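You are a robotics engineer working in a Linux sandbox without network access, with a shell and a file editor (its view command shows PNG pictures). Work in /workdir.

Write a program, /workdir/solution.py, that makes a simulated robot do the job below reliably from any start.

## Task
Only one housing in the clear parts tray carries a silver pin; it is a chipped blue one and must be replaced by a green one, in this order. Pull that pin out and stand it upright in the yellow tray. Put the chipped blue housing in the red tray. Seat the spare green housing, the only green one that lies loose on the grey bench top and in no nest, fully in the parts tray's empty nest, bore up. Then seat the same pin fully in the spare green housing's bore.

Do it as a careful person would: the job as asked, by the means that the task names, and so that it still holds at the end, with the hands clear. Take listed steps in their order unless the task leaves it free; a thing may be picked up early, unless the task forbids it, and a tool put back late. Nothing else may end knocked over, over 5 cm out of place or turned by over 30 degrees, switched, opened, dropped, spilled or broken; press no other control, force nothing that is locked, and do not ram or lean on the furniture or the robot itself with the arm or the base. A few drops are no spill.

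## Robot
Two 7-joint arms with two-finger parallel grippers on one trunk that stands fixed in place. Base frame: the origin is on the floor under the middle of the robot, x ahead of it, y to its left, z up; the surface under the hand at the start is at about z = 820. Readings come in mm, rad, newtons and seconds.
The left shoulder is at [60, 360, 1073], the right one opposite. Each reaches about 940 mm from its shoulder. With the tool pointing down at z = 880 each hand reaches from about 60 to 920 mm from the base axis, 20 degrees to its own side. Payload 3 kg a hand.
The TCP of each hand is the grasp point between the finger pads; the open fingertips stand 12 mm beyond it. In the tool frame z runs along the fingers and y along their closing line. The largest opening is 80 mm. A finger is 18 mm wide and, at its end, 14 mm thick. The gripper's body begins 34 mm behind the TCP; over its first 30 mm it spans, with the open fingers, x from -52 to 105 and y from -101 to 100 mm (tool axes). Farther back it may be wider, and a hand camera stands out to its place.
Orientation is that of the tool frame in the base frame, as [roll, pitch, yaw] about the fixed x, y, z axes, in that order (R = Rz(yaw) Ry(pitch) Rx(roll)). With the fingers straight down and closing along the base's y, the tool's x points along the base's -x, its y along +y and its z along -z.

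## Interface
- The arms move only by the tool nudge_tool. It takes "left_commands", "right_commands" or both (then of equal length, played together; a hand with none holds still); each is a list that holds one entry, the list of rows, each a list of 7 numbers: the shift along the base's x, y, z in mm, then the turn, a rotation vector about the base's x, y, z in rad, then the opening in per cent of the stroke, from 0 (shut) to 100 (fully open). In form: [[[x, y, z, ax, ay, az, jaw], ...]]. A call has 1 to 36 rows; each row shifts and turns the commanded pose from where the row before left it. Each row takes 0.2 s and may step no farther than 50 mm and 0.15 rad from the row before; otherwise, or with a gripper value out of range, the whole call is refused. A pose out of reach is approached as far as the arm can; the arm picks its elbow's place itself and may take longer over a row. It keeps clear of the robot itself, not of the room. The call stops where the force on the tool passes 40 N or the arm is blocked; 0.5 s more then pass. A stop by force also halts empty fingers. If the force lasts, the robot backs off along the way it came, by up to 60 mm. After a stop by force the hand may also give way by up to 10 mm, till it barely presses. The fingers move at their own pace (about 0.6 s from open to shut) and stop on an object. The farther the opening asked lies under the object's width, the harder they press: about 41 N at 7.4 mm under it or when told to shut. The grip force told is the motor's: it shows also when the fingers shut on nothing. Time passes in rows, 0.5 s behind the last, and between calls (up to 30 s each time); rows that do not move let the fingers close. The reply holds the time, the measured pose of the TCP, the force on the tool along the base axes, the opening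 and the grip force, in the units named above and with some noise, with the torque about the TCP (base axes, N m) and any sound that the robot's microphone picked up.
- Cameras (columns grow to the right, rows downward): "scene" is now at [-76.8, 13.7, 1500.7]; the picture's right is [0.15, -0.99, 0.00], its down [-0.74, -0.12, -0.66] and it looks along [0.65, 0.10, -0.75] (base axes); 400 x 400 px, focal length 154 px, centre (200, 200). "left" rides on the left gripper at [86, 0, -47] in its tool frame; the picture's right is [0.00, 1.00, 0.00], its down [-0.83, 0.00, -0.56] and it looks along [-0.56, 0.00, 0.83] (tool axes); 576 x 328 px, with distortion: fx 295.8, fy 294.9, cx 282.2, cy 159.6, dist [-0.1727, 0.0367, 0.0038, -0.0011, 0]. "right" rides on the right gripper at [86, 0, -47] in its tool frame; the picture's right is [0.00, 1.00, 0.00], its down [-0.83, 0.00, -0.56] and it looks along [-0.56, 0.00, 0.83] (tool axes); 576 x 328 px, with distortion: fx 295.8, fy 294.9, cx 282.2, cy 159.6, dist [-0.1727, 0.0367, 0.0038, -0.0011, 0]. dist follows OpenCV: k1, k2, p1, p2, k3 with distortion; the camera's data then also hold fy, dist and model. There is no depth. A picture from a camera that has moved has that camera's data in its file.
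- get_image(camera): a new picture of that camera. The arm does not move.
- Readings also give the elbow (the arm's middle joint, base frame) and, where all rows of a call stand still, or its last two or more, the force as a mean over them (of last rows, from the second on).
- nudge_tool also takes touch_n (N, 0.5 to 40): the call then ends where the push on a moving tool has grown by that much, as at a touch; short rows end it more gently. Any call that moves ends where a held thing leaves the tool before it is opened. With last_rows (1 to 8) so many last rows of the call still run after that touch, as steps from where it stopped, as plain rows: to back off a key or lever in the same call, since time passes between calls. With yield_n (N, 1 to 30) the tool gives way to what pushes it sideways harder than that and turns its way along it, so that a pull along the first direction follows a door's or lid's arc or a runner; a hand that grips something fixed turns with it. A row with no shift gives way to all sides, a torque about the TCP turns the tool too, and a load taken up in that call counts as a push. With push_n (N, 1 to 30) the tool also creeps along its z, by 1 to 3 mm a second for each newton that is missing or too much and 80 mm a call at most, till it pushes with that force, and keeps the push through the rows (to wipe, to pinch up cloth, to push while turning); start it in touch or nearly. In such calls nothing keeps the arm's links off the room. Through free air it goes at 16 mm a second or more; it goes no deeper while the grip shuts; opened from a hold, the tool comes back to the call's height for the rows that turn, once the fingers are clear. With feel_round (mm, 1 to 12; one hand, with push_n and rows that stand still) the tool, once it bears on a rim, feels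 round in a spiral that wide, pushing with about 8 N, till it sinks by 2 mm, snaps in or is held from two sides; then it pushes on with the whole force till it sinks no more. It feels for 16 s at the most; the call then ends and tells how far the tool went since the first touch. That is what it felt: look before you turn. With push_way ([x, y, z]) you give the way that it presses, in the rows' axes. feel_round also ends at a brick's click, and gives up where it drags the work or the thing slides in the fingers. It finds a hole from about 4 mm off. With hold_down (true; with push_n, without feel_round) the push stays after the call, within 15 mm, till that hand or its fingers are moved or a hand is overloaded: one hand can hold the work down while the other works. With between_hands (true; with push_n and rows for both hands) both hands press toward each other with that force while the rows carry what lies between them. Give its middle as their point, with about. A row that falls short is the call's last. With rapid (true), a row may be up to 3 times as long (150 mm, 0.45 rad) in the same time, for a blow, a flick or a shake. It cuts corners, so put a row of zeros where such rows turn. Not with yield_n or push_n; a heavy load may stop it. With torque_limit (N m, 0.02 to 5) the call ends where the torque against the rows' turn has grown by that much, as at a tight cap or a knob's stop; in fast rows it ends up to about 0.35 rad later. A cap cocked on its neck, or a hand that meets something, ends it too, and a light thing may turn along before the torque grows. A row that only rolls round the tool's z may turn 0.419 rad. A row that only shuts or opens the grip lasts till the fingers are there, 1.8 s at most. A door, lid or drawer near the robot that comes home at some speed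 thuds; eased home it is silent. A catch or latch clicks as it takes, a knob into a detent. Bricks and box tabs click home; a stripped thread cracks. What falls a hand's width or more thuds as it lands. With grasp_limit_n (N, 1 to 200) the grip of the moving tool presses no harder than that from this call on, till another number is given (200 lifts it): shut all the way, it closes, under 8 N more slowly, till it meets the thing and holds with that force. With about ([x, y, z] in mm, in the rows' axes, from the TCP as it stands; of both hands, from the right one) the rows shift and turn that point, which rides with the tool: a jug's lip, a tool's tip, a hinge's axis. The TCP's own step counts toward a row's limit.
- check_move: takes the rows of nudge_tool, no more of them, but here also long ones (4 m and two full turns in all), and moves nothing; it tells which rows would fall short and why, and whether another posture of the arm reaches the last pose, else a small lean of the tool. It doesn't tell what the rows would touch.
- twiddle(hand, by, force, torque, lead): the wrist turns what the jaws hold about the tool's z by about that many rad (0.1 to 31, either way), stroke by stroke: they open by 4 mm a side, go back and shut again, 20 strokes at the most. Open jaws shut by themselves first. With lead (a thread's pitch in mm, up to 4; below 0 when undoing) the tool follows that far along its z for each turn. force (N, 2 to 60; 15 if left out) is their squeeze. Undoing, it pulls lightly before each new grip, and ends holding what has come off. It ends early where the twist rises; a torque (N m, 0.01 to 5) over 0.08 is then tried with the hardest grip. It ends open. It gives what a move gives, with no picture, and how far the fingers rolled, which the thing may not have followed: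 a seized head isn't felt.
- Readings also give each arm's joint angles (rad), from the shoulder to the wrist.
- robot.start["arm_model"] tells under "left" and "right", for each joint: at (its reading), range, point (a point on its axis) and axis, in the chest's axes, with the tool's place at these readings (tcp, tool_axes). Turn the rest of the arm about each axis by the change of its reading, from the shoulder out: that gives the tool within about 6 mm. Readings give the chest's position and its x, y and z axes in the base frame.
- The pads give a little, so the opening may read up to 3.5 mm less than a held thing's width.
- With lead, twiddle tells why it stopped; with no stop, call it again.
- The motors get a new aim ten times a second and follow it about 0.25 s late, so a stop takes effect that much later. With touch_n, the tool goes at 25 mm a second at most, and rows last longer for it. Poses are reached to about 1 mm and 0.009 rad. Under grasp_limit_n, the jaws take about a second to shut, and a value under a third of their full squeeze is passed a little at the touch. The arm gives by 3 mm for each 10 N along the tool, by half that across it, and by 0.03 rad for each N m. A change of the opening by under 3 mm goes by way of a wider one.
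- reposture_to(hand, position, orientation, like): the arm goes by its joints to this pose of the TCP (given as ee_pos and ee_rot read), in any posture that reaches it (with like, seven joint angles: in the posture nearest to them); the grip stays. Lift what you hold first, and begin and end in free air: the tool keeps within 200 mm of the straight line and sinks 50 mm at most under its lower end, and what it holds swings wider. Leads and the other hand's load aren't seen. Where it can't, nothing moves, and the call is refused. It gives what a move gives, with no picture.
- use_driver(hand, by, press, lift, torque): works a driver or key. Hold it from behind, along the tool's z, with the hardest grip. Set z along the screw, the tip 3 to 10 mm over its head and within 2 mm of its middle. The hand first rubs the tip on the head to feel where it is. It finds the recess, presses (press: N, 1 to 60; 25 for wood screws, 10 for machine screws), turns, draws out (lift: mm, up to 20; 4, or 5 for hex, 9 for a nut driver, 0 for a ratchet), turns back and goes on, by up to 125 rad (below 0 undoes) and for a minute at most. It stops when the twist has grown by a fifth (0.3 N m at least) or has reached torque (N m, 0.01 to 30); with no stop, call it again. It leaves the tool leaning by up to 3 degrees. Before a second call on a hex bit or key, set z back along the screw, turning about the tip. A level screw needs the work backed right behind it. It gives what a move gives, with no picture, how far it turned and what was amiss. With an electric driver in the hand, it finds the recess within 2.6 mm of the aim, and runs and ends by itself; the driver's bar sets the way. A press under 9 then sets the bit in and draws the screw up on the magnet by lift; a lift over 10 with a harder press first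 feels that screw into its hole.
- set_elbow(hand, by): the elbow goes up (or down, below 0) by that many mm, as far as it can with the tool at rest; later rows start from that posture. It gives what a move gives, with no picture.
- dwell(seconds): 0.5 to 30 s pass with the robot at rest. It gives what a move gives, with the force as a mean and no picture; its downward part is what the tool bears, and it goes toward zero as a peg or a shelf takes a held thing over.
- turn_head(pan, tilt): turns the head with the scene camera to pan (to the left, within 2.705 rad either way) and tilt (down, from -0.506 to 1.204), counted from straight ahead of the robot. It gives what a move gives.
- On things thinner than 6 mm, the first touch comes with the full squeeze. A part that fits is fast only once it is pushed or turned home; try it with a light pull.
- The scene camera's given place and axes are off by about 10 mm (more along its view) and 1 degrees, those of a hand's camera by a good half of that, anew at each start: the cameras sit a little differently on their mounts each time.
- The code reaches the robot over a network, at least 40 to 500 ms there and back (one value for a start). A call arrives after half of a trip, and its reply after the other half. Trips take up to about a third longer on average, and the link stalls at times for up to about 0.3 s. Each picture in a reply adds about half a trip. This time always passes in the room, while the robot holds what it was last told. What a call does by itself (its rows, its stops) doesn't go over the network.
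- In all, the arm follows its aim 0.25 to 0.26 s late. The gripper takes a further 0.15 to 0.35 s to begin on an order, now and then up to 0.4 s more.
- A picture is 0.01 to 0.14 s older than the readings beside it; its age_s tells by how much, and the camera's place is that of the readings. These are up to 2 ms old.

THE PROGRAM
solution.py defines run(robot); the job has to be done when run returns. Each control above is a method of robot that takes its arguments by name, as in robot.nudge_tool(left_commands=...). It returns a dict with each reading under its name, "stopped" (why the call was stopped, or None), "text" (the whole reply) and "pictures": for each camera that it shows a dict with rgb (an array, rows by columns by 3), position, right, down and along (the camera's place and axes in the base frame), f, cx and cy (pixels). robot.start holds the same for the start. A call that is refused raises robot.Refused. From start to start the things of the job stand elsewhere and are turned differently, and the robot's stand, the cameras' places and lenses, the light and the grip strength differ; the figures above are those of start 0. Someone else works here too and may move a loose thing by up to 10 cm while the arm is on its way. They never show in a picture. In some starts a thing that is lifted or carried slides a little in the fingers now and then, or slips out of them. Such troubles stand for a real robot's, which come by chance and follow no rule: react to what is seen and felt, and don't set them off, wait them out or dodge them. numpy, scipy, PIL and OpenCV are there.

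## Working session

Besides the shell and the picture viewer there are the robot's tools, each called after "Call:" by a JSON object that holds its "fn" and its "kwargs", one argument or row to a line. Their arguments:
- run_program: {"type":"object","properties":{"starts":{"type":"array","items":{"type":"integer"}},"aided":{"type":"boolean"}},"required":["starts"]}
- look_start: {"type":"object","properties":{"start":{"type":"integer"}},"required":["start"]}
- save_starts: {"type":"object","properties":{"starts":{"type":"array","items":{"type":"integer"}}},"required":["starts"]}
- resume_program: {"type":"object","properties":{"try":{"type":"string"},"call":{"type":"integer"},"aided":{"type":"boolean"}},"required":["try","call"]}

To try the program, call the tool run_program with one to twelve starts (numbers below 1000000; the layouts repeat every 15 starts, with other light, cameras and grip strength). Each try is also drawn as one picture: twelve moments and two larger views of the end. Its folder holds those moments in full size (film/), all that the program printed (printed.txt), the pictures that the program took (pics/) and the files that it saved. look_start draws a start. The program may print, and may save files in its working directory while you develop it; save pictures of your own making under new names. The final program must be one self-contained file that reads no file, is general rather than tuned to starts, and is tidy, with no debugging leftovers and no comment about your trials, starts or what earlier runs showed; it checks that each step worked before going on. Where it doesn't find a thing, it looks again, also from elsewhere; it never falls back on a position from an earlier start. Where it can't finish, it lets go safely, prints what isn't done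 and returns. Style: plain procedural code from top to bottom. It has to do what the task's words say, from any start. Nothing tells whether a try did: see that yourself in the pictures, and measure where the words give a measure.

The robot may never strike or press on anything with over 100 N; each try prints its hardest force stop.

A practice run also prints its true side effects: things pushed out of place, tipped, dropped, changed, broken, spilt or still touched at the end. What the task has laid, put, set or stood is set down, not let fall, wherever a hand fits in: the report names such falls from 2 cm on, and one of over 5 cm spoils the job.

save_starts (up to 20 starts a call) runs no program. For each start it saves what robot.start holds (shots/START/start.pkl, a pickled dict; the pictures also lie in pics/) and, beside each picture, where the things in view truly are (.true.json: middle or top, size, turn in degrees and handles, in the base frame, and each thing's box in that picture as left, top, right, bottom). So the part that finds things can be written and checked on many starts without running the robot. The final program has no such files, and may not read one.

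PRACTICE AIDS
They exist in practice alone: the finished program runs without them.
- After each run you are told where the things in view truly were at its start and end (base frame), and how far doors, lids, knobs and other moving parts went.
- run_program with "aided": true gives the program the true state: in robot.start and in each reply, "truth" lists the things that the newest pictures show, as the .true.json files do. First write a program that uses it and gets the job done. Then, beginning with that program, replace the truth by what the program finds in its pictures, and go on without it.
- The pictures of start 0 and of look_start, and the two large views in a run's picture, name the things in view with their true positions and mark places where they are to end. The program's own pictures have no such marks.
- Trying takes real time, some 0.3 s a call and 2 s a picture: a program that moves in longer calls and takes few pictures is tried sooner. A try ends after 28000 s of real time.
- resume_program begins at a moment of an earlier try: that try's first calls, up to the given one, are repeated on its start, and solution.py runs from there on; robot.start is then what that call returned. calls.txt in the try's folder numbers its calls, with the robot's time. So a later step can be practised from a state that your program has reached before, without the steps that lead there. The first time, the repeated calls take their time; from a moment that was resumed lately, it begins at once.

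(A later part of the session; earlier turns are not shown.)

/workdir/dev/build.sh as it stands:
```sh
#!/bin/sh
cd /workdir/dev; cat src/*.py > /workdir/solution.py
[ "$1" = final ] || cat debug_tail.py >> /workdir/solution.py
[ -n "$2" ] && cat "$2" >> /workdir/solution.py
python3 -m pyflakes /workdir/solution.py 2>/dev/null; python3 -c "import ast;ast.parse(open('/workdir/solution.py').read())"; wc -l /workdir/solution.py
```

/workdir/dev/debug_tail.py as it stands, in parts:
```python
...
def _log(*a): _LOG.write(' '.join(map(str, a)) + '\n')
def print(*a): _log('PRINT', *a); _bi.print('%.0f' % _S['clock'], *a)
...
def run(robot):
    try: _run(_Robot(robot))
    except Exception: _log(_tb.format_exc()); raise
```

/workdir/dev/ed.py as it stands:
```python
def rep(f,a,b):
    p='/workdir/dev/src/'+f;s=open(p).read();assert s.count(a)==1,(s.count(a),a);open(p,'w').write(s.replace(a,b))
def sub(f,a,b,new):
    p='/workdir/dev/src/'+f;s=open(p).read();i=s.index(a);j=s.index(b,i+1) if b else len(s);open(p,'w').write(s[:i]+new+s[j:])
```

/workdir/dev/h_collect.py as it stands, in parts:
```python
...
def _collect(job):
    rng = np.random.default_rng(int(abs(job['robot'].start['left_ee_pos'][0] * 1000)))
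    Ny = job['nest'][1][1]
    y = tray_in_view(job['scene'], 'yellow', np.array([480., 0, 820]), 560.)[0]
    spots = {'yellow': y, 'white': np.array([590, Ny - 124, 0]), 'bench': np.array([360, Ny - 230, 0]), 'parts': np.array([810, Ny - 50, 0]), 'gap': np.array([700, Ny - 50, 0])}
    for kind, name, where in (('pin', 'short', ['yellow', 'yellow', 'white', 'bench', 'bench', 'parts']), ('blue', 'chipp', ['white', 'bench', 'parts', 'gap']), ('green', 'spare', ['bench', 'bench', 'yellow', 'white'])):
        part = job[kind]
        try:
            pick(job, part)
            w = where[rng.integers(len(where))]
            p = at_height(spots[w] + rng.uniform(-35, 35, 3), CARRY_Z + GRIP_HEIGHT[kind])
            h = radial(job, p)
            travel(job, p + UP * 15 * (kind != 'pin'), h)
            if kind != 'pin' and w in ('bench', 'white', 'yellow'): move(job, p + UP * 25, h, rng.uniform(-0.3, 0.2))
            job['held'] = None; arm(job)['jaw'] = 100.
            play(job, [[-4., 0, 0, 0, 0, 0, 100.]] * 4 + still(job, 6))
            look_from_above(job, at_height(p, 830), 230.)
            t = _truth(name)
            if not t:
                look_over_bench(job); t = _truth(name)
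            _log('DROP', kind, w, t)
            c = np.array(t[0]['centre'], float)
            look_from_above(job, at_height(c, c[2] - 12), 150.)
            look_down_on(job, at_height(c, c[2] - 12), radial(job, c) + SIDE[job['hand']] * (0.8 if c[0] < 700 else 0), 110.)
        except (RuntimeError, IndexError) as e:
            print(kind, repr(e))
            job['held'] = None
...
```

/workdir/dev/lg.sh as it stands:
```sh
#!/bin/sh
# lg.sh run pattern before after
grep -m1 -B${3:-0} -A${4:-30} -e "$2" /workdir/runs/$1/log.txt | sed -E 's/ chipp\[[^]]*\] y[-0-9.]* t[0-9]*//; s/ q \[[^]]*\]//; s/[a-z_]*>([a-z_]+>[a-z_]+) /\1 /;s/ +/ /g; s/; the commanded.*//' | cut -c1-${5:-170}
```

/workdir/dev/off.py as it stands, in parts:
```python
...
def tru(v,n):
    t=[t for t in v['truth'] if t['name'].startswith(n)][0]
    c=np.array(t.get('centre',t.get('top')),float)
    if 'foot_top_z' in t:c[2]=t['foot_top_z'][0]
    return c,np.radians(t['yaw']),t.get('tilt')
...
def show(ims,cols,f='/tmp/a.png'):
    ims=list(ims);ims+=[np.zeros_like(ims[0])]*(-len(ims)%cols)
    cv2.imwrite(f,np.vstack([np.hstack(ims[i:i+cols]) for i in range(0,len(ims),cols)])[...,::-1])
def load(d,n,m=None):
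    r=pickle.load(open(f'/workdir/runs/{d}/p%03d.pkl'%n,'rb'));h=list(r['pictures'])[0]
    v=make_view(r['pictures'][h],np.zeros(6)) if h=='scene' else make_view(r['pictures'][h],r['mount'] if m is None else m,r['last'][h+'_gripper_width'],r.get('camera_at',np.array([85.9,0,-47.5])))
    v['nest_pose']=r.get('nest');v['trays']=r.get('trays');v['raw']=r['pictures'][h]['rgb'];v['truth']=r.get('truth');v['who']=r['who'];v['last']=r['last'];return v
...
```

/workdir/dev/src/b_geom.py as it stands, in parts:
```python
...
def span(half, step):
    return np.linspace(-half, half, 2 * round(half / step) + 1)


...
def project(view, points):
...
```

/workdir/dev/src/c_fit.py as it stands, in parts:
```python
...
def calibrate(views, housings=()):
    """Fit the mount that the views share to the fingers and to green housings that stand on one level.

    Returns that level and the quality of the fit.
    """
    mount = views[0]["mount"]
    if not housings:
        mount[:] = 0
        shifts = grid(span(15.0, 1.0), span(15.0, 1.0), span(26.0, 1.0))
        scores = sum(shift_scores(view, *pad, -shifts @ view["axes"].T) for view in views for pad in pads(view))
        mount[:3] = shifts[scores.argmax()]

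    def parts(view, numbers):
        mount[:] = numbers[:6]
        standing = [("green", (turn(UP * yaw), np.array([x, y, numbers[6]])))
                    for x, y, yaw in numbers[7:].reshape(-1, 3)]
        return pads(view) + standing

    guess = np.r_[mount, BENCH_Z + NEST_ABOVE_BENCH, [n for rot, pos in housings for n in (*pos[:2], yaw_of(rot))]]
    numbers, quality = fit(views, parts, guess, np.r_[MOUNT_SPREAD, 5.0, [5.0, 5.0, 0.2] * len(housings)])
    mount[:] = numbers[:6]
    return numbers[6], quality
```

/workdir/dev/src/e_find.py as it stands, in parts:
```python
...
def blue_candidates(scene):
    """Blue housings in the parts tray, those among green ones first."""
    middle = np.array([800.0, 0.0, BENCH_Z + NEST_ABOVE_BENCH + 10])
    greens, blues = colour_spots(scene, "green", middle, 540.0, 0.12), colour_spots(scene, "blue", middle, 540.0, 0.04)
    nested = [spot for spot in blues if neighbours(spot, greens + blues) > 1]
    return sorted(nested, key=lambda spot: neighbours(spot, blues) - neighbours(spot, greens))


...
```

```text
truly, at the end (base frame, mm): short aluminium pin middle [871.0, 79.0, 911.0], turned -90.0 degrees; hold tray top [590.0, 95.0, 822.0], turned -90.0 degrees; chipped bearing housing middle [871.0, 79.0, 898.0], turned -90.0 degrees; reject tray middle [590.0, -185.0, 837.0], turned -90.0 degrees; spare bearing housing middle [316.0, 27.0, 830.0], turned -139.0 degrees; middle left green nest top [871.0, 79.0, 887.0], turned -90.0 degrees; bore top [316.0, 27.0, 820.0], turned -119.0 degrees; bearing housing middle [772.0, 79.0, 897.0], turned -91.0 degrees; bearing housing middle [772.0, -2.0, 897.0], turned -90.0 degrees; bearing housing middle [871.0, -1.0, 897.0], turned -90.0 degrees; bearing housing middle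 [972.0, 79.0, 897.0], turned -89.0 degrees; bearing housing middle [772.0, -81.0, 897.0], turned -90.0 degrees; bearing housing middle [871.0, -82.0, 897.0], turned -90.0 degrees; bearing housing middle [972.0, -1.0, 897.0], turned -90.0 degrees; camera data plug middle [540.0, -533.0, 877.0], turned 90.0 degrees; bearing housing middle [972.0, -81.0, 897.0], turned -90.0 degrees
truly, parts that move: inspect button slides from 0 (shut) to 4 (open) mm: -0 at the start, -0 to -0 on the way, -0 at the end; recipe dial turns from -45 (shut) to 45 (open) degrees: -45 at the start, -45 to -45 on the way, -45 at the end; beacon switch turns from 0 (shut) to 90 (open) degrees: 90 at the start, 90 to 90 on the way, 90 at the end; camera switch turns from 0 (shut) to 90 (open) degrees: 90 at the start, 90 to 90 on the way, 90 at the end
Traceback (most recent call last):
  File "solution.py", line 957, in run
    try: _run(_Robot(robot))
         ~~~~^^^^^^^^^^^^^^^
  File "solution.py", line 903, in run
    while left and attempt(job, *left[0], ATTEMPTS):
                   ~~~~~~~^^^^^^^^^^^^^^^^^^^^^^^^^
  File "solution.py", line 954, in attempt
    return _attempt(job, *a)
  File "solution.py", line 872, in attempt
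    step(job)
    ~~~~^^^^^
  File "solution.py", line 620, in find_pinned_housing
    if not any(inspect(job, spot) for spot in blue_candidates(job["scene"])[:3]):
           ~~~^^^^^^^^^^^^^^^^^^^^^^^^^^^^^^^^^^^^^^^^^^^^^^^^^^^^^^^^^^^^^^^^^^
  File "solution.py", line 620, in <genexpr>
    if not any(inspect(job, spot) for spot in blue_candidates(job["scene"])[:3]):
               ~~~~~~~^^^^^^^^^^^
  File "solution.py", line 591, in inspect
    calibrate(views)
    ~~~~~~~~~^^^^^^^
  File "solution.py", line 942, in g
    r = f(*a, **k)
  File "solution.py", line 388, in calibrate
    scores = sum(shift_scores(view, *pad, -shifts @ view["axes"].T) for view in views for pad in pads(view))
  File "solution.py", line 388, in <genexpr>
    scores = sum(shift_scores(view, *pad, -shifts @ view["axes"].T) for view in views for pad in pads(view))
                 ~~~~~~~~~~~~^^^^^^^^^^^^^^^^^^^^^^^^^^^^^^^^^^^^^^
  File "solution.py", line 317, in shift_scores
    strength = edge_strength(view, kind, project(view, apply(pose, points) + shifts[:, None]), normals)
  File "solution.py", line 295, in edge_strength
    step = sample(image, pixels - 0.75 * normals) - sample(image, pixels + 0.75 * normals)
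           ~~~~~~^^^^^^^^^^^^^^^^^^^^^^^^^^^^^^^^
  File "solution.py", line 163, in sample
    return cv2.remap(image, pixels[..., 0], pixels[..., 1], cv2.INTER_LINEAR, borderMode=cv2.BORDER_REPLICATE)
           ~~~~~~~~~^^^^^^^^^^^^^^^^^^^^^^^^^^^^^^^^^^^^^^^^^^^^^^^^^^^^^^^^^^^^^^^^^^^^^^^^^^^^^^^^^^^^^^^^^^
cv2.error: OpenCV(4.12.0) /io/opencv/modules/imgproc/src/imgwarp.cpp:1713: error: (-215:Assertion failed) dst.cols < SHRT_MAX && dst.rows < SHRT_MAX && src.cols < SHRT_MAX && src.rows < SHRT_MAX in function 'remap'
```

```bash
cd /workdir/dev; python3 - <<'E'
from ed import *
rep('c_fit.py','span(26.0, 1.0))','span(26.0, 2.0))')
s=open('debug_tail.py').read()
s=s.replace("except Exception: _log(_tb.format_exc()); raise","except Exception as e: _log(_tb.format_exc()); _bi.print('CRASH', repr(e)[:150])")
open('debug_tail.py','w').write(s)
E
cat > /tmp/t.py <<'E'
exec(open('off.py').read())
for d in ['010_start13','010_start0','010_start7','010_start12']:
    m=np.zeros(6);v=load(d,2,m);print(calibrate([v]),m[:3],blue_candidates(load(d,1))[0])
print(blue_candidates(load('010_start3',1))[:2])
E
python3 /tmp/t.py; ./build.sh dev h_collect.py
```

```text
(np.float64(887.0), 0.7333333492279053) [ 1.47 -4.19  3.93] [860. 153. 897.]
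(np.float64(887.0), 0.8688167929649353) [-5.7  -1.59  2.  ] [926. 144. 897.]
(np.float64(887.0), 1.0) [  4.07  -1.26 -14.04] [824. 126. 897.]
(np.float64(887.0), 0.873672604560852) [-2.31  7.06  9.69] [869. 195. 897.]
[array([881., -54., 897.]), array([ 998., -324.,  897.])]
990 /workdir/solution.py
```

Call:
{"fn": "run_program", "kwargs": {
  "starts": [22],
  "aided": true
}}

```text
start 22: the program ran to its end; ended at 113 s after 71 calls; force stops 0; side effects: spare housing was dropped, not set down; picture: runs/012_start22/film.png
truly, at the start (base frame, mm): short aluminium pin middle [871.0, 129.0, 911.0], turned -90.0 degrees; hold tray top [590.0, 145.0, 822.0], turned -90.0 degrees; chipped bearing housing middle [871.0, 129.0, 898.0], turned -90.0 degrees; reject tray middle [590.0, -135.0, 837.0], turned -90.0 degrees; spare bearing housing middle [342.0, -19.0, 830.0], turned -51.0 degrees; middle left green nest top [871.0, 129.0, 887.0], turned -90.0 degrees; bore top [342.0, -19.0, 820.0], turned -31.0 degrees; aluminium pin middle [533.0, -249.0, 853.0], turned -90.0 degrees; aluminium pin middle [637.0, -249.0, 853.0], turned -90.0 degrees; aluminium pin middle [585.0, -301.0, 853.0], turned -90.0 degrees; bearing housing middle [772.0, -218.0, 898.0], turned -90.0 degrees; pin block middle [585.0, -275.0, 832.0], turned 0.0 degrees; bearing housing middle [772.0, -136.0, 898.0], turned -91.0 degrees; bearing housing middle [772.0, -298.0, 898.0], turned -90.0 degrees; laptop power plug middle [540.0, -397.0, 865.0], turned 90.0 degrees; recipe dial middle [555.0, 317.0, 880.0], turned to -45.0 degrees (shut -45.0, open 45.0)
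truly, at the end (base frame, mm): short aluminium pin middle [611.0, 165.0, 848.0], turned -93.0 degrees; hold tray top [590.0, 145.0, 822.0], turned -90.0 degrees; chipped bearing housing middle [811.0, 105.0, 910.0], turned -100.0 degrees; reject tray middle [590.0, -135.0, 837.0], turned -90.0 degrees; spare bearing housing middle [548.0, 23.0, 834.0], turned -35.0 degrees; middle left green nest top [871.0, 129.0, 887.0], turned -90.0 degrees; bore top [548.0, 23.0, 824.0], turned -15.0 degrees; camera data plug middle [540.0, -483.0, 877.0], turned 90.0 degrees; laptop power plug middle [540.0, -397.0, 865.0], turned 90.0 degrees; laptop middle [719.0, -717.0, 973.0], turned -122.0 degrees; aluminium pin middle [585.0, -301.0, 853.0], turned -90.0 degrees; aluminium pin middle [533.0, -249.0, 853.0], turned -90.0 degrees; pin block middle [585.0, -275.0, 832.0], turned 0.0 degrees
truly, parts that move: recipe dial turns from -45 (shut) to 45 (open) degrees: -45 at the start, -45 to -45 on the way, -45 at the end; inspect button slides from 0 (shut) to 4 (open) mm: -0 at the start, -0 to -0 on the way, -0 at the end; beacon switch turns from 0 (shut) to 90 (open) degrees: 90 at the start, 90 to 90 on the way, 90 at the end; camera switch turns from 0 (shut) to 90 (open) degrees: 90 at the start, 90 to 90 on the way, 90 at the end
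113 The job is done.
```

```bash
cd /workdir/dev; sed -i "s/if kind != 'pin' and w in ('bench', 'white', 'yellow'): move(job, p + UP \* 25, h, rng.uniform(-0.3, 0.2))/if w in ('bench', 'white', 'yellow'): move(job, p + UP * 25, h, rng.uniform(-0.35, 0.1))/" h_collect.py; ./build.sh dev h_collect.py; grep DROP ../runs/012_start22/log.txt | cut -c1-330
```

```text
990 /workdir/solution.py
DROP pin yellow [{'name': 'short aluminium pin', 'centre': [611.0, 165.0, 848.0], 'size': [25.0, 25.0, 48.0], 'yaw': -93.0, 'tilt': 0, 'foot_top_z': [824.0, 872.0]}]
DROP blue parts [{'name': 'chipped bearing housing', 'centre': [811.0, 105.0, 910.0], 'size': [58.0, 48.0, 23.0], 'yaw': -100.0, 'tilt': 23, 'foot_top_z': [890.0, 930.0]}]
DROP green white [{'name': 'spare bearing housing', 'centre': [548.0, 23.0, 834.0], 'size': [58.0, 48.0, 20.0], 'yaw': -35.0, 'tilt': 0, 'foot_top_z': [824.0, 844.0]}]
```

Call:
{"fn": "run_program", "kwargs": {
  "starts": [15,16,18,20,24,26,29],
  "aided": true
}}

```text
start 15: the program ran to its end; ended at 144 s after 70 calls; force stops 0; side effects: spare housing was dropped, not set down; picture: runs/013_start15/film.png
truly, at the start (base frame, mm): short aluminium pin middle [871.0, 129.0, 911.0], turned -90.0 degrees; hold tray top [453.0, 167.0, 823.0], turned -88.0 degrees; chipped bearing housing middle [871.0, 129.0, 898.0], turned -90.0 degrees; reject tray middle [590.0, -135.0, 837.0], turned -90.0 degrees; spare bearing housing middle [277.0, 145.0, 830.0], turned -66.0 degrees; middle left green nest top [871.0, 129.0, 887.0], turned -90.0 degrees; bore top [277.0, 145.0, 820.0], turned -46.0 degrees; bearing housing middle [772.0, -136.0, 898.0], turned -91.0 degrees; bearing housing middle [772.0, -31.0, 897.0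], turned -90.0 degrees; inspect button middle [555.0, 262.0, 880.0], slid to -0.0 (shut 0.0, open 4.0); recipe dial middle [555.0, 317.0, 880.0], turned to -45.0 degrees (shut -45.0, open 45.0); bearing housing middle [772.0, -218.0, 898.0], turned -90.0 degrees; beacon switch middle [555.0, 372.0, 880.0], turned to 90.0 degrees (shut 0.0, open 90.0); bearing housing middle [772.0, 48.0, 897.0], turned -90.0 degrees; aluminium pin middle [637.0, -249.0, 853.0], turned -90.0 degrees; camera switch middle [555.0, 425.0, 880.0], turned to 90.0 degrees (shut 0.0, open 90.0)
truly, at the end (base frame, mm): short aluminium pin middle [816.0, 78.0, 903.0], turned -155.0 degrees; hold tray top [453.0, 167.0, 823.0], turned -88.0 degrees; chipped bearing housing middle [310.0, -102.0, 831.0], turned -40.0 degrees; reject tray middle [590.0, -135.0, 837.0], turned -90.0 degrees; spare bearing housing middle [368.0, -95.0, 833.0], turned 57.0 degrees; middle left green nest top [871.0, 129.0, 887.0], turned -90.0 degrees; bore top [367.0, -96.0, 823.0], turned 77.0 degrees; camera data plug middle [540.0, -483.0, 877.0], turned 90.0 degrees; camera switch middle [555.0, 425.0, 880.0], turned to 90.0 degrees (shut 0.0, open 90.0); laptop power plug middle [540.0, -397.0, 865.0], turned 90.0 degrees; beacon switch middle [555.0, 372.0, 880.0], turned to 90.0 degrees (shut 0.0, open 90.0); recipe dial middle [555.0, 317.0, 880.0], turned to -45.0 degrees (shut -45.0, open 45.0); laptop middle [719.0, -717.0, 973.0], turned -122.0 degrees; inspect button middle [555.0, 262.0, 880.0], slid to -0.0 (shut 0.0, open 4.0); aluminium pin middle [585.0, -301.0, 853.0], turned -90.0 degrees; aluminium pin middle [533.0, -249.0, 853.0], turned -90.0 degrees
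truly, parts that move: inspect button slides from 0 (shut) to 4 (open) mm: -0 at the start, -0 to -0 on the way, -0 at the end; recipe dial turns from -45 (shut) to 45 (open) degrees: -45 at the start, -45 to -45 on the way, -45 at the end; beacon switch turns from 0 (shut) to 90 (open) degrees: 90 at the start, 90 to 90 on the way, 90 at the end; camera switch turns from 0 (shut) to 90 (open) degrees: 90 at the start, 90 to 90 on the way, 90 at the end
144 The job is done.

start 16: the program ran to its end; ended at 146 s after 71 calls; force stops 0; side effects: spare housing was dropped, not set down; picture: runs/013_start16/film.png
truly, at the start (base frame, mm): short aluminium pin middle [871.0, 79.0, 911.0], turned -90.0 degrees; hold tray top [590.0, 95.0, 822.0], turned -90.0 degrees; chipped bearing housing middle [871.0, 79.0, 898.0], turned -90.0 degrees; reject tray middle [590.0, -185.0, 837.0], turned -90.0 degrees; spare bearing housing middle [350.0, 176.0, 830.0], turned -42.0 degrees; middle left green nest top [871.0, 79.0, 887.0], turned -90.0 degrees; bore top [350.0, 176.0, 820.0], turned -22.0 degrees; recipe dial middle [555.0, 267.0, 880.0], turned to -45.0 degrees (shut -45.0, open 45.0); beacon switch middle [555.0, 322.0, 880.0], turned to 90.0 degrees (shut 0.0, open 90.0); inspect button middle [555.0, 212.0, 880.0], slid to -0.0 (shut 0.0, open 4.0); aluminium pin middle [533.0, -299.0, 853.0], turned -90.0 degrees; camera switch middle [555.0, 375.0, 880.0], turned to 90.0 degrees (shut 0.0, open 90.0); aluminium pin middle [637.0, -299.0, 853.0], turned -90.0 degrees; aluminium pin middle [585.0, -351.0, 853.0], turned -90.0 degrees; pin block middle [585.0, -325.0, 832.0], turned 0.0 degrees; pass tray middle [590.0, -45.0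, 837.0], turned -90.0 degrees
truly, at the end (base frame, mm): short aluminium pin middle [662.0, 53.0, 837.0], turned 173.0 degrees; hold tray top [596.0, 86.0, 822.0], turned -94.0 degrees; chipped bearing housing middle [292.0, -96.0, 831.0], turned -39.0 degrees; reject tray middle [590.0, -185.0, 837.0], turned -90.0 degrees; spare bearing housing middle [564.0, 111.0, 834.0], turned 84.0 degrees; middle left green nest top [871.0, 79.0, 887.0], turned -90.0 degrees; bore top [564.0, 111.0, 824.0], turned 104.0 degrees; camera data plug middle [540.0, -533.0, 877.0], turned 90.0 degrees; laptop power plug middle [540.0, -447.0, 865.0], turned 90.0 degrees; beacon switch middle [555.0, 322.0, 880.0], turned to 90.0 degrees (shut 0.0, open 90.0); aluminium pin middle [585.0, -351.0, 853.0], turned -90.0 degrees; aluminium pin middle [533.0, -299.0, 853.0], turned -90.0 degrees; recipe dial middle [555.0, 267.0, 880.0], turned to -45.0 degrees (shut -45.0, open 45.0); pin block middle [585.0, -325.0, 832.0], turned 0.0 degrees; laptop middle [719.0, -767.0, 973.0], turned -122.0 degrees; aluminium pin middle [637.0, -299.0, 853.0], turned -90.0 degrees
truly, parts that move: recipe dial turns from -45 (shut) to 45 (open) degrees: -45 at the start, -45 to -45 on the way, -45 at the end; beacon switch turns from 0 (shut) to 90 (open) degrees: 90 at the start, 90 to 90 on the way, 90 at the end; inspect button slides from 0 (shut) to 4 (open) mm: -0 at the start, -0 to -0 on the way, -0 at the end; camera switch turns from 0 (shut) to 90 (open) degrees: 90 at the start, 90 to 90 on the way, 90 at the end
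146 The job is done.

start 18: the program ran to its end; ended at 170 s after 94 calls; force stops 0; side effects: spare housing was dropped, not set down; picture: runs/013_start18/film.png
truly, at the start (base frame, mm): short aluminium pin middle [871.0, -71.0, 911.0], turned -90.0 degrees; hold tray top [400.0, 3.0, 822.0], turned -164.0 degrees; chipped bearing housing middle [871.0, -71.0, 898.0], turned -90.0 degrees; reject tray middle [590.0, -335.0, 837.0], turned -90.0 degrees; spare bearing housing middle [350.0, -228.0, 830.0], turned -118.0 degrees; middle left green nest top [871.0, -71.0, 887.0], turned -90.0 degrees; bore top [350.0, -228.0, 820.0], turned -98.0 degrees; aluminium pin middle [533.0, -449.0, 853.0], turned -90.0 degrees; pass tray middle [590.0, -195.0, 837.0], turned -90.0 degrees; aluminium pin middle [585.0, -501.0, 853.0], turned -90.0 degrees; pin block middle [585.0, -475.0, 832.0], turned 0.0 degrees; aluminium pin middle [637.0, -449.0, 853.0], turned -90.0 degrees; laptop power plug middle [540.0, -597.0, 865.0], turned 90.0 degrees; camera switch middle [555.0, 225.0, 880.0], turned to 90.0 degrees (shut 0.0, open 90.0); bearing housing middle [772.0, -336.0, 898.0], turned -91.0 degrees
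truly, at the end (base frame, mm): hold tray top [400.0, 3.0, 822.0], turned -164.0 degrees; chipped bearing housing middle [817.0, -136.0, 903.0], turned -98.0 degrees; reject tray middle [590.0, -335.0, 837.0], turned -90.0 degrees; spare bearing housing middle [575.0, -201.0, 834.0], turned 64.0 degrees; middle left green nest top [871.0, -71.0, 887.0], turned -90.0 degrees; bore top [575.0, -201.0, 824.0], turned 84.0 degrees; laptop power plug middle [540.0, -597.0, 865.0], turned 90.0 degrees; aluminium pin middle [533.0, -449.0, 853.0], turned -90.0 degrees; camera data plug middle [540.0, -683.0, 877.0], turned 90.0 degrees; aluminium pin middle [585.0, -501.0, 853.0], turned -90.0 degrees; pin block middle [585.0, -475.0, 832.0], turned 0.0 degrees; aluminium pin middle [637.0, -449.0, 853.0], turned -90.0 degrees; camera switch middle [555.0, 225.0, 880.0], turned to 90.0 degrees (shut 0.0, open 90.0); bearing housing middle [772.0, -498.0, 898.0], turned -90.0 degrees
truly, parts that move: camera switch turns from 0 (shut) to 90 (open) degrees: 90 at the start, 90 to 90 on the way, 90 at the end; recipe dial turns from -45 (shut) to 45 (open) degrees: -45 at the start, -45 to -45 on the way, -45 at the end; beacon switch turns from 0 (shut) to 90 (open) degrees: 90 at the start, 90 to 90 on the way, 90 at the end; inspect button slides from 0 (shut) to 4 (open) mm: -0 at the start, -0 to -0 on the way, -0 at the end
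52 finding the housing with the pin: no blue housing with a pin in it was found
170 The job is done.

start 20: the program ran to its end; ended at 101 s after 66 calls; force stops 0; side effects: spare housing was dropped, not set down; picture: runs/013_start20/film.png
truly, at the start (base frame, mm): short aluminium pin middle [871.0, 129.0, 911.0], turned -90.0 degrees; hold tray top [395.0, 208.0, 822.0], turned -44.0 degrees; chipped bearing housing middle [871.0, 129.0, 898.0], turned -90.0 degrees; reject tray middle [590.0, -135.0, 837.0], turned -90.0 degrees; spare bearing housing middle [438.0, -27.0, 830.0], turned 84.0 degrees; middle left green nest top [871.0, 129.0, 887.0], turned -90.0 degrees; bore top [438.0, -27.0, 820.0], turned 104.0 degrees; inspect button middle [555.0, 262.0, 880.0], slid to -0.0 (shut 0.0, open 4.0); recipe dial middle [555.0, 317.0, 880.0], turned to -45.0 degrees (shut -45.0, open 45.0); beacon switch middle [555.0, 372.0, 880.0], turned to 90.0 degrees (shut 0.0, open 90.0); aluminium pin middle [533.0, -249.0, 853.0], turned -90.0 degrees; aluminium pin middle [637.0, -249.0, 853.0], turned -90.0 degrees; aluminium pin middle [585.0, -301.0, 853.0], turned -90.0 degrees; bearing housing middle [772.0, -136.0, 898.0], turned -91.0 degrees; camera switch middle [555.0, 425.0, 880.0], turned to 90.0 degrees (shut 0.0, open 90.0); bearing housing middle [772.0, -218.0, 898.0], turned -90.0 degrees
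truly, at the end (base frame, mm): hold tray top [396.0, 207.0, 822.0], turned -44.0 degrees; chipped bearing housing middle [834.0, 109.0, 912.0], turned -101.0 degrees; reject tray middle [590.0, -135.0, 837.0], turned -90.0 degrees; spare bearing housing middle [440.0, 220.0, 846.0], turned 81.0 degrees; bore top [431.0, 222.0, 849.0], turned 77.0 degrees; camera data plug middle [540.0, -483.0, 877.0], turned 90.0 degrees; laptop power plug middle [540.0, -397.0, 865.0], turned 90.0 degrees; laptop middle [719.0, -717.0, 973.0], turned -122.0 degrees; aluminium pin middle [585.0, -301.0, 853.0], turned -90.0 degrees; aluminium pin middle [533.0, -249.0, 853.0], turned -90.0 degrees; pin block middle [585.0, -275.0, 832.0], turned 0.0 degrees; hold tray middle [396.0, 207.0, 837.0], turned -44.0 degrees
truly, parts that move: inspect button slides from 0 (shut) to 4 (open) mm: -0 at the start, -0 to -0 on the way, -0 at the end; recipe dial turns from -45 (shut) to 45 (open) degrees: -45 at the start, -45 to -45 on the way, -45 at the end; beacon switch turns from 0 (shut) to 90 (open) degrees: 90 at the start, 90 to 90 on the way, 90 at the end; camera switch turns from 0 (shut) to 90 (open) degrees: 90 at the start, 90 to 90 on the way, 90 at the end
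101 The job is done.

start 24: the program ran to its end; ended at 138 s after 75 calls; force stops 0; side effects: spare housing was dropped, not set down; picture: runs/013_start24/film.png
truly, at the start (base frame, mm): short aluminium pin middle [871.0, 29.0, 911.0], turned -90.0 degrees; hold tray top [590.0, 45.0, 822.0], turned -90.0 degrees; chipped bearing housing middle [871.0, 29.0, 898.0], turned -90.0 degrees; reject tray middle [590.0, -235.0, 837.0], turned -90.0 degrees; spare bearing housing middle [246.0, 97.0, 830.0], turned 19.0 degrees; middle left green nest top [871.0, 29.0, 887.0], turned -90.0 degrees; bore top [246.0, 97.0, 820.0], turned 39.0 degrees; aluminium pin middle [533.0, -349.0, 853.0], turned -90.0 degrees; inspect button middle [555.0, 162.0, 880.0], slid to -0.0 (shut 0.0, open 4.0); recipe dial middle [555.0, 217.0, 880.0], turned to -45.0 degrees (shut -45.0, open 45.0); beacon switch middle [555.0, 272.0, 880.0], turned to 90.0 degrees (shut 0.0, open 90.0); aluminium pin middle [637.0, -349.0, 853.0], turned -90.0 degrees; pass tray middle [590.0, -95.0, 837.0], turned -90.0 degrees; aluminium pin middle [585.0, -401.0, 853.0], turned -90.0 degrees; camera switch middle [555.0, 325.0, 880.0], turned to 90.0 degrees (shut 0.0, open 90.0); bearing housing middle [772.0, -236.0, 898.0], turned -91.0 degrees
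truly, at the end (base frame, mm): short aluminium pin middle [601.0, 52.0, 837.0], turned -121.0 degrees; hold tray top [591.0, 44.0, 822.0], turned -90.0 degrees; chipped bearing housing middle [675.0, -54.0, 866.0], turned -101.0 degrees; reject tray middle [590.0, -235.0, 837.0], turned -90.0 degrees; spare bearing housing middle [354.0, -223.0, 830.0], turned -137.0 degrees; middle left green nest top [871.0, 29.0, 887.0], turned -90.0 degrees; bore top [354.0, -223.0, 820.0], turned -117.0 degrees; camera data plug middle [540.0, -583.0, 877.0], turned 90.0 degrees; laptop power plug middle [540.0, -497.0, 865.0], turned 90.0 degrees; aluminium pin middle [585.0, -401.0, 853.0], turned -90.0 degrees; aluminium pin middle [533.0, -349.0, 853.0], turned -90.0 degrees; camera switch middle [555.0, 325.0, 880.0], turned to 90.0 degrees (shut 0.0, open 90.0); pin block middle [585.0, -375.0, 832.0], turned 0.0 degrees; aluminium pin middle [637.0, -349.0, 853.0], turned -90.0 degrees; recipe dial middle [555.0, 217.0, 880.0], turned to -45.0 degrees (shut -45.0, open 45.0)
truly, parts that move: inspect button slides from 0 (shut) to 4 (open) mm: -0 at the start, -0 to -0 on the way, -0 at the end; recipe dial turns from -45 (shut) to 45 (open) degrees: -45 at the start, -45 to -45 on the way, -45 at the end; beacon switch turns from 0 (shut) to 90 (open) degrees: 90 at the start, 90 to 90 on the way, 90 at the end; camera switch turns from 0 (shut) to 90 (open) degrees: 90 at the start, 90 to 90 on the way, 90 at the end
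138 The job is done.

start 26: the program ran to its end; ended at 56 s after 32 calls; force stops 0; side effects: none; picture: runs/013_start26/film.png
truly, at the start (base frame, mm): short aluminium pin middle [871.0, 179.0, 911.0], turned -90.0 degrees; hold tray top [590.0, 195.0, 822.0], turned -90.0 degrees; chipped bearing housing middle [871.0, 179.0, 898.0], turned -90.0 degrees; reject tray middle [590.0, -85.0, 837.0], turned -90.0 degrees; spare bearing housing middle [339.0, -149.0, 830.0], turned 53.0 degrees; middle left green nest top [871.0, 179.0, 887.0], turned -90.0 degrees; bore top [339.0, -149.0, 820.0], turned 73.0 degrees; inspect button middle [555.0, 312.0, 880.0], slid to -0.0 (shut 0.0, open 4.0); recipe dial middle [555.0, 367.0, 880.0], turned to -45.0 degrees (shut -45.0, open 45.0); beacon switch middle [555.0, 422.0, 880.0], turned to 90.0 degrees (shut 0.0, open 90.0); camera switch middle [555.0, 475.0, 880.0], turned to 90.0 degrees (shut 0.0, open 90.0); hold tray middle [590.0, 195.0, 837.0], turned -90.0 degrees; bearing housing middle [772.0, 179.0, 897.0], turned -91.0 degrees; aluminium pin middle [533.0, -199.0, 853.0], turned -90.0 degrees; aluminium pin middle [585.0, -251.0, 853.0], turned -90.0 degrees; aluminium pin middle [637.0, -199.0, 853.0], turned -90.0 degrees
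truly, at the end (base frame, mm): short aluminium pin middle [824.0, 179.0, 902.0], turned -94.0 degrees; hold tray top [590.0, 195.0, 822.0], turned -90.0 degrees; chipped bearing housing middle [875.0, 180.0, 900.0], turned -91.0 degrees; reject tray middle [590.0, -85.0, 837.0], turned -90.0 degrees; spare bearing housing middle [339.0, -149.0, 830.0], turned 53.0 degrees; middle left green nest top [871.0, 179.0, 887.0], turned -90.0 degrees; bore top [339.0, -149.0, 820.0], turned 73.0 degrees; camera data plug middle [540.0, -433.0, 877.0], turned 90.0 degrees; laptop power plug middle [540.0, -347.0, 865.0], turned 90.0 degrees; laptop middle [719.0, -667.0, 973.0], turned -122.0 degrees; aluminium pin middle [585.0, -251.0, 853.0], turned -90.0 degrees
truly, parts that move: inspect button slides from 0 (shut) to 4 (open) mm: -0 at the start, -0 to -0 on the way, -0 at the end; recipe dial turns from -45 (shut) to 45 (open) degrees: -45 at the start, -45 to -45 on the way, -45 at the end; beacon switch turns from 0 (shut) to 90 (open) degrees: 90 at the start, 90 to 90 on the way, 90 at the end; camera switch turns from 0 (shut) to 90 (open) degrees: 90 at the start, 90 to 90 on the way, 90 at the end
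39 pin RuntimeError('the pin slipped out of the fingers')
50 blue RuntimeError('the chipped housing slipped out of the fingers')
51 green RuntimeError('stopped in row 1 (left hand): the held thing left the tool; the commanded pose is now the measured one')
56 The job is done.

start 29: the program ran to its end; ended at 148 s after 72 calls; force stops 0; side effects: spare housing was dropped, not set down; picture: runs/013_start29/film.png
truly, at the start (base frame, mm): short aluminium pin middle [871.0, 79.0, 911.0], turned -90.0 degrees; hold tray top [590.0, 95.0, 822.0], turned -90.0 degrees; chipped bearing housing middle [871.0, 79.0, 898.0], turned -90.0 degrees; reject tray middle [590.0, -185.0, 837.0], turned -90.0 degrees; spare bearing housing middle [316.0, 27.0, 830.0], turned -139.0 degrees; middle left green nest top [871.0, 79.0, 887.0], turned -90.0 degrees; bore top [316.0, 27.0, 820.0], turned -119.0 degrees; inspect button middle [555.0, 212.0, 880.0], slid to -0.0 (shut 0.0, open 4.0); recipe dial middle [555.0, 267.0, 880.0], turned to -45.0 degrees (shut -45.0, open 45.0); aluminium pin middle [533.0, -299.0, 853.0], turned -90.0 degrees; beacon switch middle [555.0, 322.0, 880.0], turned to 90.0 degrees (shut 0.0, open 90.0); aluminium pin middle [637.0, -299.0, 853.0], turned -90.0 degrees; camera switch middle [555.0, 375.0, 880.0], turned to 90.0 degrees (shut 0.0, open 90.0); aluminium pin middle [585.0, -351.0, 853.0], turned -90.0 degrees; pin block middle [585.0, -325.0, 832.0], turned 0.0 degrees; bearing housing middle [772.0, 79.0, 897.0], turned -91.0 degrees
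truly, at the end (base frame, mm): short aluminium pin middle [646.0, 69.0, 837.0], turned -178.0 degrees; hold tray top [590.0, 93.0, 822.0], turned -91.0 degrees; chipped bearing housing middle [316.0, -125.0, 831.0], turned -135.0 degrees; reject tray middle [590.0, -185.0, 837.0], turned -90.0 degrees; spare bearing housing middle [368.0, -117.0, 833.0], turned 66.0 degrees; middle left green nest top [871.0, 79.0, 887.0], turned -90.0 degrees; bore top [367.0, -117.0, 823.0], turned 85.0 degrees; camera data plug middle [540.0, -533.0, 877.0], turned 90.0 degrees; laptop power plug middle [540.0, -447.0, 865.0], turned 90.0 degrees; camera switch middle [555.0, 375.0, 880.0], turned to 90.0 degrees (shut 0.0, open 90.0); beacon switch middle [555.0, 322.0, 880.0], turned to 90.0 degrees (shut 0.0, open 90.0); aluminium pin middle [585.0, -351.0, 853.0], turned -90.0 degrees; aluminium pin middle [533.0, -299.0, 853.0], turned -90.0 degrees; pin block middle [585.0, -325.0, 832.0], turned 0.0 degrees; laptop middle [719.0, -767.0, 973.0], turned -122.0 degrees; aluminium pin middle [637.0, -299.0, 853.0], turned -90.0 degrees
truly, parts that move: inspect button slides from 0 (shut) to 4 (open) mm: -0 at the start, -0 to -0 on the way, -0 at the end; recipe dial turns from -45 (shut) to 45 (open) degrees: -45 at the start, -45 to -45 on the way, -45 at the end; beacon switch turns from 0 (shut) to 90 (open) degrees: 90 at the start, 90 to 90 on the way, 90 at the end; camera switch turns from 0 (shut) to 90 (open) degrees: 90 at the start, 90 to 90 on the way, 90 at the end
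148 The job is done.
```

```bash
cd /workdir/dev; ./lg.sh 013_start26 "pin slipped" 4 22 200 | grep -v "fit\|settle"; grep -h DROP ../runs/013_*/log.txt | sed -E "s/'size': [^]]*\], //; s/'name': '[a-z ]*', //" | cut -c1-150; grep -e "fit seated\|fit nest\|cal \|cand\|PRINT" ../runs/013_start18/log.txt | head -8 | cut -c1-150
```

```text
#18 33.8 pick>move l 3 [870.7 179.7 926.6] miss [ 0.2 0.3 -0.3] h-12.6 l29.2 F [0.2, 0.4, -0.1] w 37.6 
#19 35.4 pick>set_jaw l 2 [870.8 179.9 926.9] miss [0.1 0.2 0.3] h-12.6 l28.7 F [0.4, 0.1, 1.4] w 24.5 
#20 36.9 pick>move l 4 [871.7 179.6 956.9] miss [ 0.9 -0.3 0. ] h-12.3 l29.0 F [-0.9, -0.4, -0.1] w 24.5 
#21 39.0 travel l 15 [727.6 190.2 972.2] miss [151.5 -11.2 2. ] h-14.5 l29.7 F [-1.5, 0.5, 2.4] w 0.2 8 (left hand): the held thing left the tool; 
PRINT pin RuntimeError('the pin slipped out of the fingers')
#22 41.4 pick>travel l 9 [871.1 178.1 947.4] miss [ 0.4 -1.2 -2.5] h-12.5 l28.6 F [-0.7, -1.1, 0.1] w 47.8 
#23 PIC 7 pick>look_again short[830, 179, 904] y-94.0 t92 spare[339, -149, 830] y53.0 t0
#25 44.0 pick>move l 4 [872.9 179.3 917.3] miss [ 0.5 -0.2 0.4] h-13.0 l29.0 F [-0.7, -0.5, -0.1] w 47.8 
#26 PIC 8 pick>look_again short[830, 179, 904] y-94.0 t92 spare[339, -149, 830] y53.0 t0
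#28 46.5 pick>move l 3 [873.3 180.7 909.7] miss [ 0.6 1.2 -0. ] h-12.2 l29.2 F [0.2, -0.5, -0.3] w 47.8 
#29 48.5 pick>set_jaw l 2 [873.3 180.4 909.8] miss [ 0. -0.3 0.1] h-12.2 l28.8 F [-0.3, -0.5, -0.3] w 35.6 
#30 49.9 pick>move l 4 [872.4 180.5 940. ] miss [-0.9 0.1 0.2] h-12.3 l29.3 F [-0.3, 0.8, 0.6] w 0.0 
PRINT blue RuntimeError('the chipped housing slipped out of the fingers')
#31 50.8 >locate>look_from_above>travel l 22 [872.3 181.1 940.5] miss [583.8 293.6 -69.5] h-12.3 l29.4 F [-0.5, 0.4, 0.6] w 0.0 1 (left hand): the held thing left the tool; 
PRINT green RuntimeError('stopped in row 1 (left hand): the held thing left the tool
#32 56.4 park>travel l 25 [ 402. 539.3 1129.7] miss [ 1.5 -0.6 -0.3] h59.9 l-0.0 F [0.7, -0.8, -0.1] w 0.0 
PRINT The job is done.
DROP pin parts [{'centre': [816.0, 78.0, 903.0], 'yaw': -155.0, 'tilt': 90, 'foot_top_z': [885.0, 920.0]}]
DROP blue bench [{'centre': [310.0, -102.0, 831.0], 'yaw': -40.0, 'tilt': 0, 'foot_top_z': [820.0, 843.0]}]
DROP green bench [{'centre': [368.0, -95.0, 833.0], 'yaw': 57.0, 'tilt': 5, 'foot_top_z': [820.0, 846.0]}]
DROP pin yellow [{'centre': [662.0, 53.0, 837.0], 'yaw': 173.0, 'tilt': 90, 'foot_top_z': [820.0, 853.0]}]
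DROP blue bench [{'centre': [292.0, -96.0, 831.0], 'yaw': -39.0, 'tilt': 0, 'foot_top_z': [820.0, 843.0]}]
DROP green yellow [{'centre': [564.0, 111.0, 834.0], 'yaw': 84.0, 'tilt': 0, 'foot_top_z': [824.0, 844.0]}]
DROP pin yellow [{'centre': [812.0, -2.0, 893.0], 'yaw': -71.0, 'tilt': 90, 'foot_top_z': [877.0, 908.0]}]
DROP blue parts [{'centre': [817.0, -136.0, 903.0], 'yaw': -98.0, 'tilt': 3, 'foot_top_z': [890.0, 915.0]}]
DROP green white [{'centre': [575.0, -201.0, 834.0], 'yaw': 64.0, 'tilt': 0, 'foot_top_z': [824.0, 844.0]}]
DROP pin parts [{'centre': [804.0, 78.0, 903.0], 'yaw': 72.0, 'tilt': 88, 'foot_top_z': [886.0, 920.0]}]
DROP blue parts [{'centre': [834.0, 109.0, 912.0], 'yaw': -101.0, 'tilt': 24, 'foot_top_z': [890.0, 935.0]}]
DROP green yellow [{'centre': [440.0, 220.0, 846.0], 'yaw': 81.0, 'tilt': 103, 'foot_top_z': [821.0, 872.0]}]
DROP pin yellow [{'centre': [601.0, 52.0, 837.0], 'yaw': -121.0, 'tilt': 90, 'foot_top_z': [820.0, 853.0]}]
DROP blue gap [{'centre': [675.0, -54.0, 866.0], 'yaw': -101.0, 'tilt': 0, 'foot_top_z': [855.0, 878.0]}]
DROP green bench [{'centre': [354.0, -223.0, 830.0], 'yaw': -137.0, 'tilt': 0, 'foot_top_z': [820.0, 840.0]}]
DROP pin yellow [{'centre': [646.0, 69.0, 837.0], 'yaw': -178.0, 'tilt': 90, 'foot_top_z': [819.0, 854.0]}]
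DROP blue bench [{'centre': [316.0, -125.0, 831.0], 'yaw': -135.0, 'tilt': 0, 'foot_top_z': [820.0, 843.0]}]
DROP green bench [{'centre': [368.0, -117.0, 833.0], 'yaw': 66.0, 'tilt': 8, 'foot_top_z': [820.0, 846.0]}]
        blue_candidates [] [([ 746., -306.,  897.]), ([ 746., -459.,  897.]), ([ 926., -459.,  897.]), ([ 842., -309.,  897.]), ([ 932., -384.,  897.]
        cal z 887.0 q 1.00 [ 3.3  2.6 10.8] [ -2.4 -12.8   4.6]
        fit seated pin x1 [ 768.9 -334.2  887. ] yaw 1.4 tilt 0.0 q 0.96 
        cal z 886.4 q 0.95 [ 3.6  2.  11.1] [ -9.8 -14.9   5.8]
        fit seated pin x3 [ 772.5 -337.   886.4] yaw 13.0 tilt 0.0 q 0.59 
        fit nest x2 [ 771.9 -336.7  886.4] yaw 89.7 tilt 0.0 q 1.00 
        cal z 887.0 q 0.80 [-0.4  4.1 14.1] [ -0.1  40.  -14.5]
        fit seated pin x1 [ 764.5 -429.2  887. ] yaw -28.3 tilt 0.0 q 0.99 
```

```bash
cd /workdir/dev; cat > /tmp/t.py <<'E'
exec(open('off.py').read())
import re
ims=[]
for d in ['013_start15','013_start16','013_start18','013_start20','013_start24','013_start29']:
    L=open(f'/workdir/runs/{d}/log.txt').read().split('\n')
    i=[k for k,l in enumerate(L) if l.startswith('DROP pin')]
    if not i: continue
    n=[int(re.search(r'PIC (\d+)',l).group(1)) for l in L[i[0]:] if 'PIC' in l][:1]
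    if n: v=load(d,n[0]);ims.append(v['raw']);print(d,n)
show(ims,2)
E
python3 /tmp/t.py
```

```text
013_start15 [8]
013_start16 [8]
013_start18 [18]
013_start20 [8]
013_start24 [8]
013_start29 [8]
```

View /tmp/a.png

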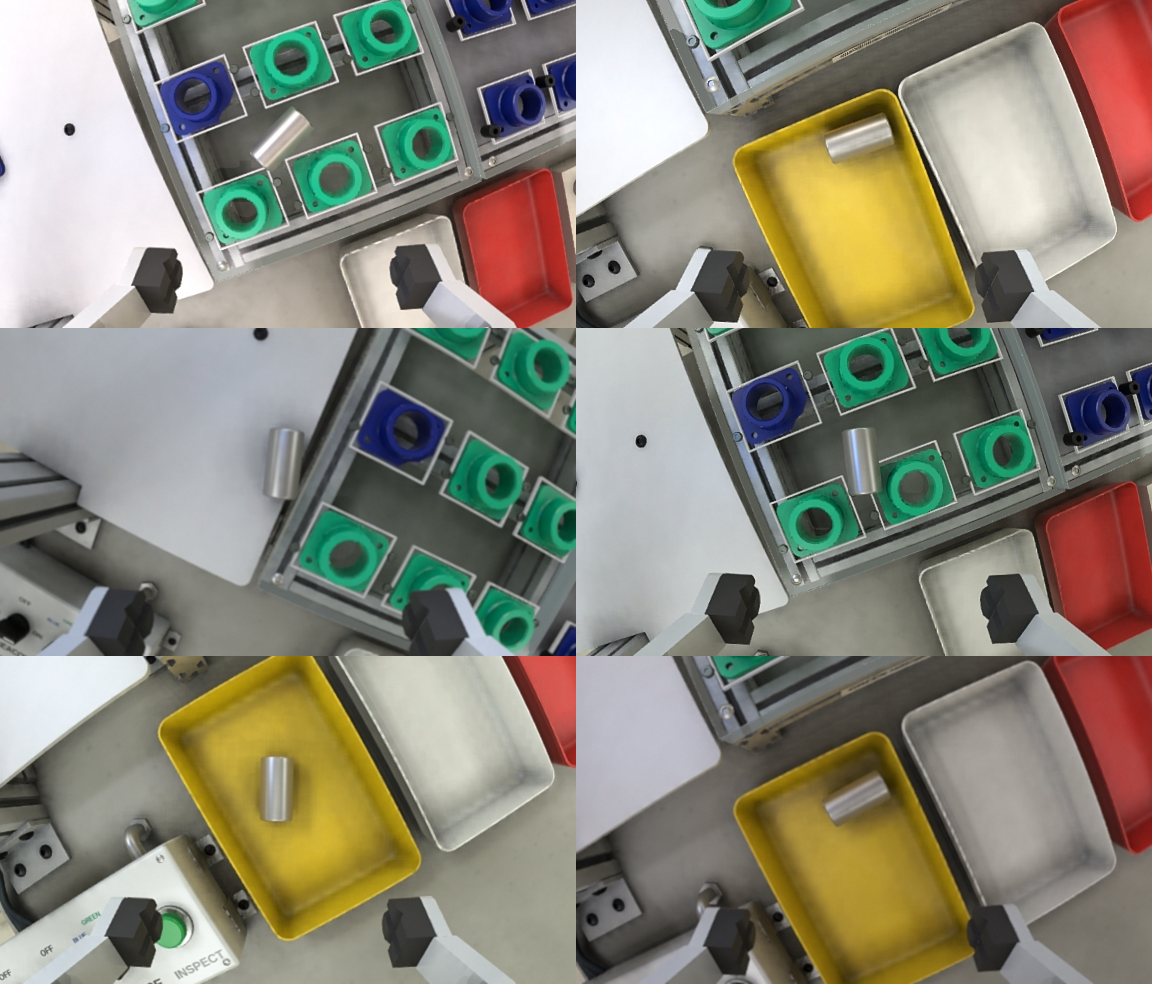

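```bash
cd /workdir/dev; ./lg.sh 013_start18 "DROP pin" 7 0 200 | grep -v "fit\|settle\|DROP"; for s in 15 16 18 20 24 29; do grep -A9 -m1 "DROP pin" ../runs/013_start$s/log.txt | grep -o "short\[[^]]*\] y[-0-9.]*" | tr '\n' ' '; echo; done; cat > /tmp/t.py <<'E'
exec(open('off.py').read())
ims=[]
for d in ['013_start18','010_start3','010_start12','010_start8']:
    v=load(d,1);Ny=tru(v,'chipped')[0][1]
    p=project(v,np.array([871,Ny,897.])).astype(int)
    c=v['hsv'][p[1]-6:p[1]+7,p[0]-8:p[0]+9];b=v['blue'][p[1]-6:p[1]+7,p[0]-8:p[0]+9]
    k=np.argsort(-b.ravel())[:12];print(d,c.reshape(-1,3)[k].mean(0),b.ravel()[k].mean(),np.median(v['rgb'][200:260,150:250].reshape(-1,3),0))
E
python3 /tmp/t.py
```

```text
#43 84.5 pick>set_jaw r 2 [870.5 -70.7 927.1] miss [ 0.1 -0.1 0. ] h19.9 l28.7 F [0.3, -0.5, 0.0] w 24.8 
#44 85.9 pick>move r 4 [870.3 -69.7 956.7] miss [-0.2 1. -0.4] h19.7 l28.6 F [0.0, 1.5, -0.6] w 24.8 
#45 87.7 travel r 23 [872.6 16.1 970.6] miss [ -20.2 -435.1 0.3] h23.4 l28.9 F [-0.5, -0.1, -0.2] w 24.8 
#46 88.5 move r 15 [872.2 17.2 971.5] miss [ -20.6 -434. -23.8] h23.4 l29.0 F [1.0, 0.3, -0.8] w 24.8 
#47 91.2 r 10 [856.6 17.3 970.7] miss [ 0.4 0.1 -0.8] h23.7 l29.0 F [0.2, -0.2, -0.9] w 80.1 
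#48 92.3 look_from_above>travel r 15 [855.5 49.5 982.1] miss [ -5.1 -370.3 -78.2] h25.5 l28.9 F [-1.3, -0.2, -0.1] w 80.1 
#49 PIC 17 look_from_above short[812, -2, 893] y-71.0 t90 spare[350, -228, 830] y-118.0 t0
short[816, 78, 903] y-155.0 short[816, 78, 903] y-155.0 short[816, 78, 903] y-155.0 
short[662, 53, 837] y173.0 short[662, 53, 837] y173.0 
short[812, -2, 893] y-71.0 short[812, -2, 893] y-71.0 short[812, -2, 893] y-71.0 
short[804, 78, 903] y72.0 short[804, 78, 903] y72.0 short[804, 78, 903] y72.0 
short[601, 52, 837] y-121.0 short[601, 52, 837] y-121.0 
short[646, 69, 837] y-178.0 short[646, 69, 837] y-178.0 
013_start18 [117.58  87.42  77.92] 25.072687 [154.75 144.94 122.5 ]
010_start3 [116.75 108.58  87.17] 34.451134 [156.44 152.62 136.44]
010_start12 [120.42 110.67  62.75] 26.720774 [144.98 131.3  110.64]
010_start8 [117.58 107.25  71.08] 28.241693 [129.37 124.14 114.16]
```

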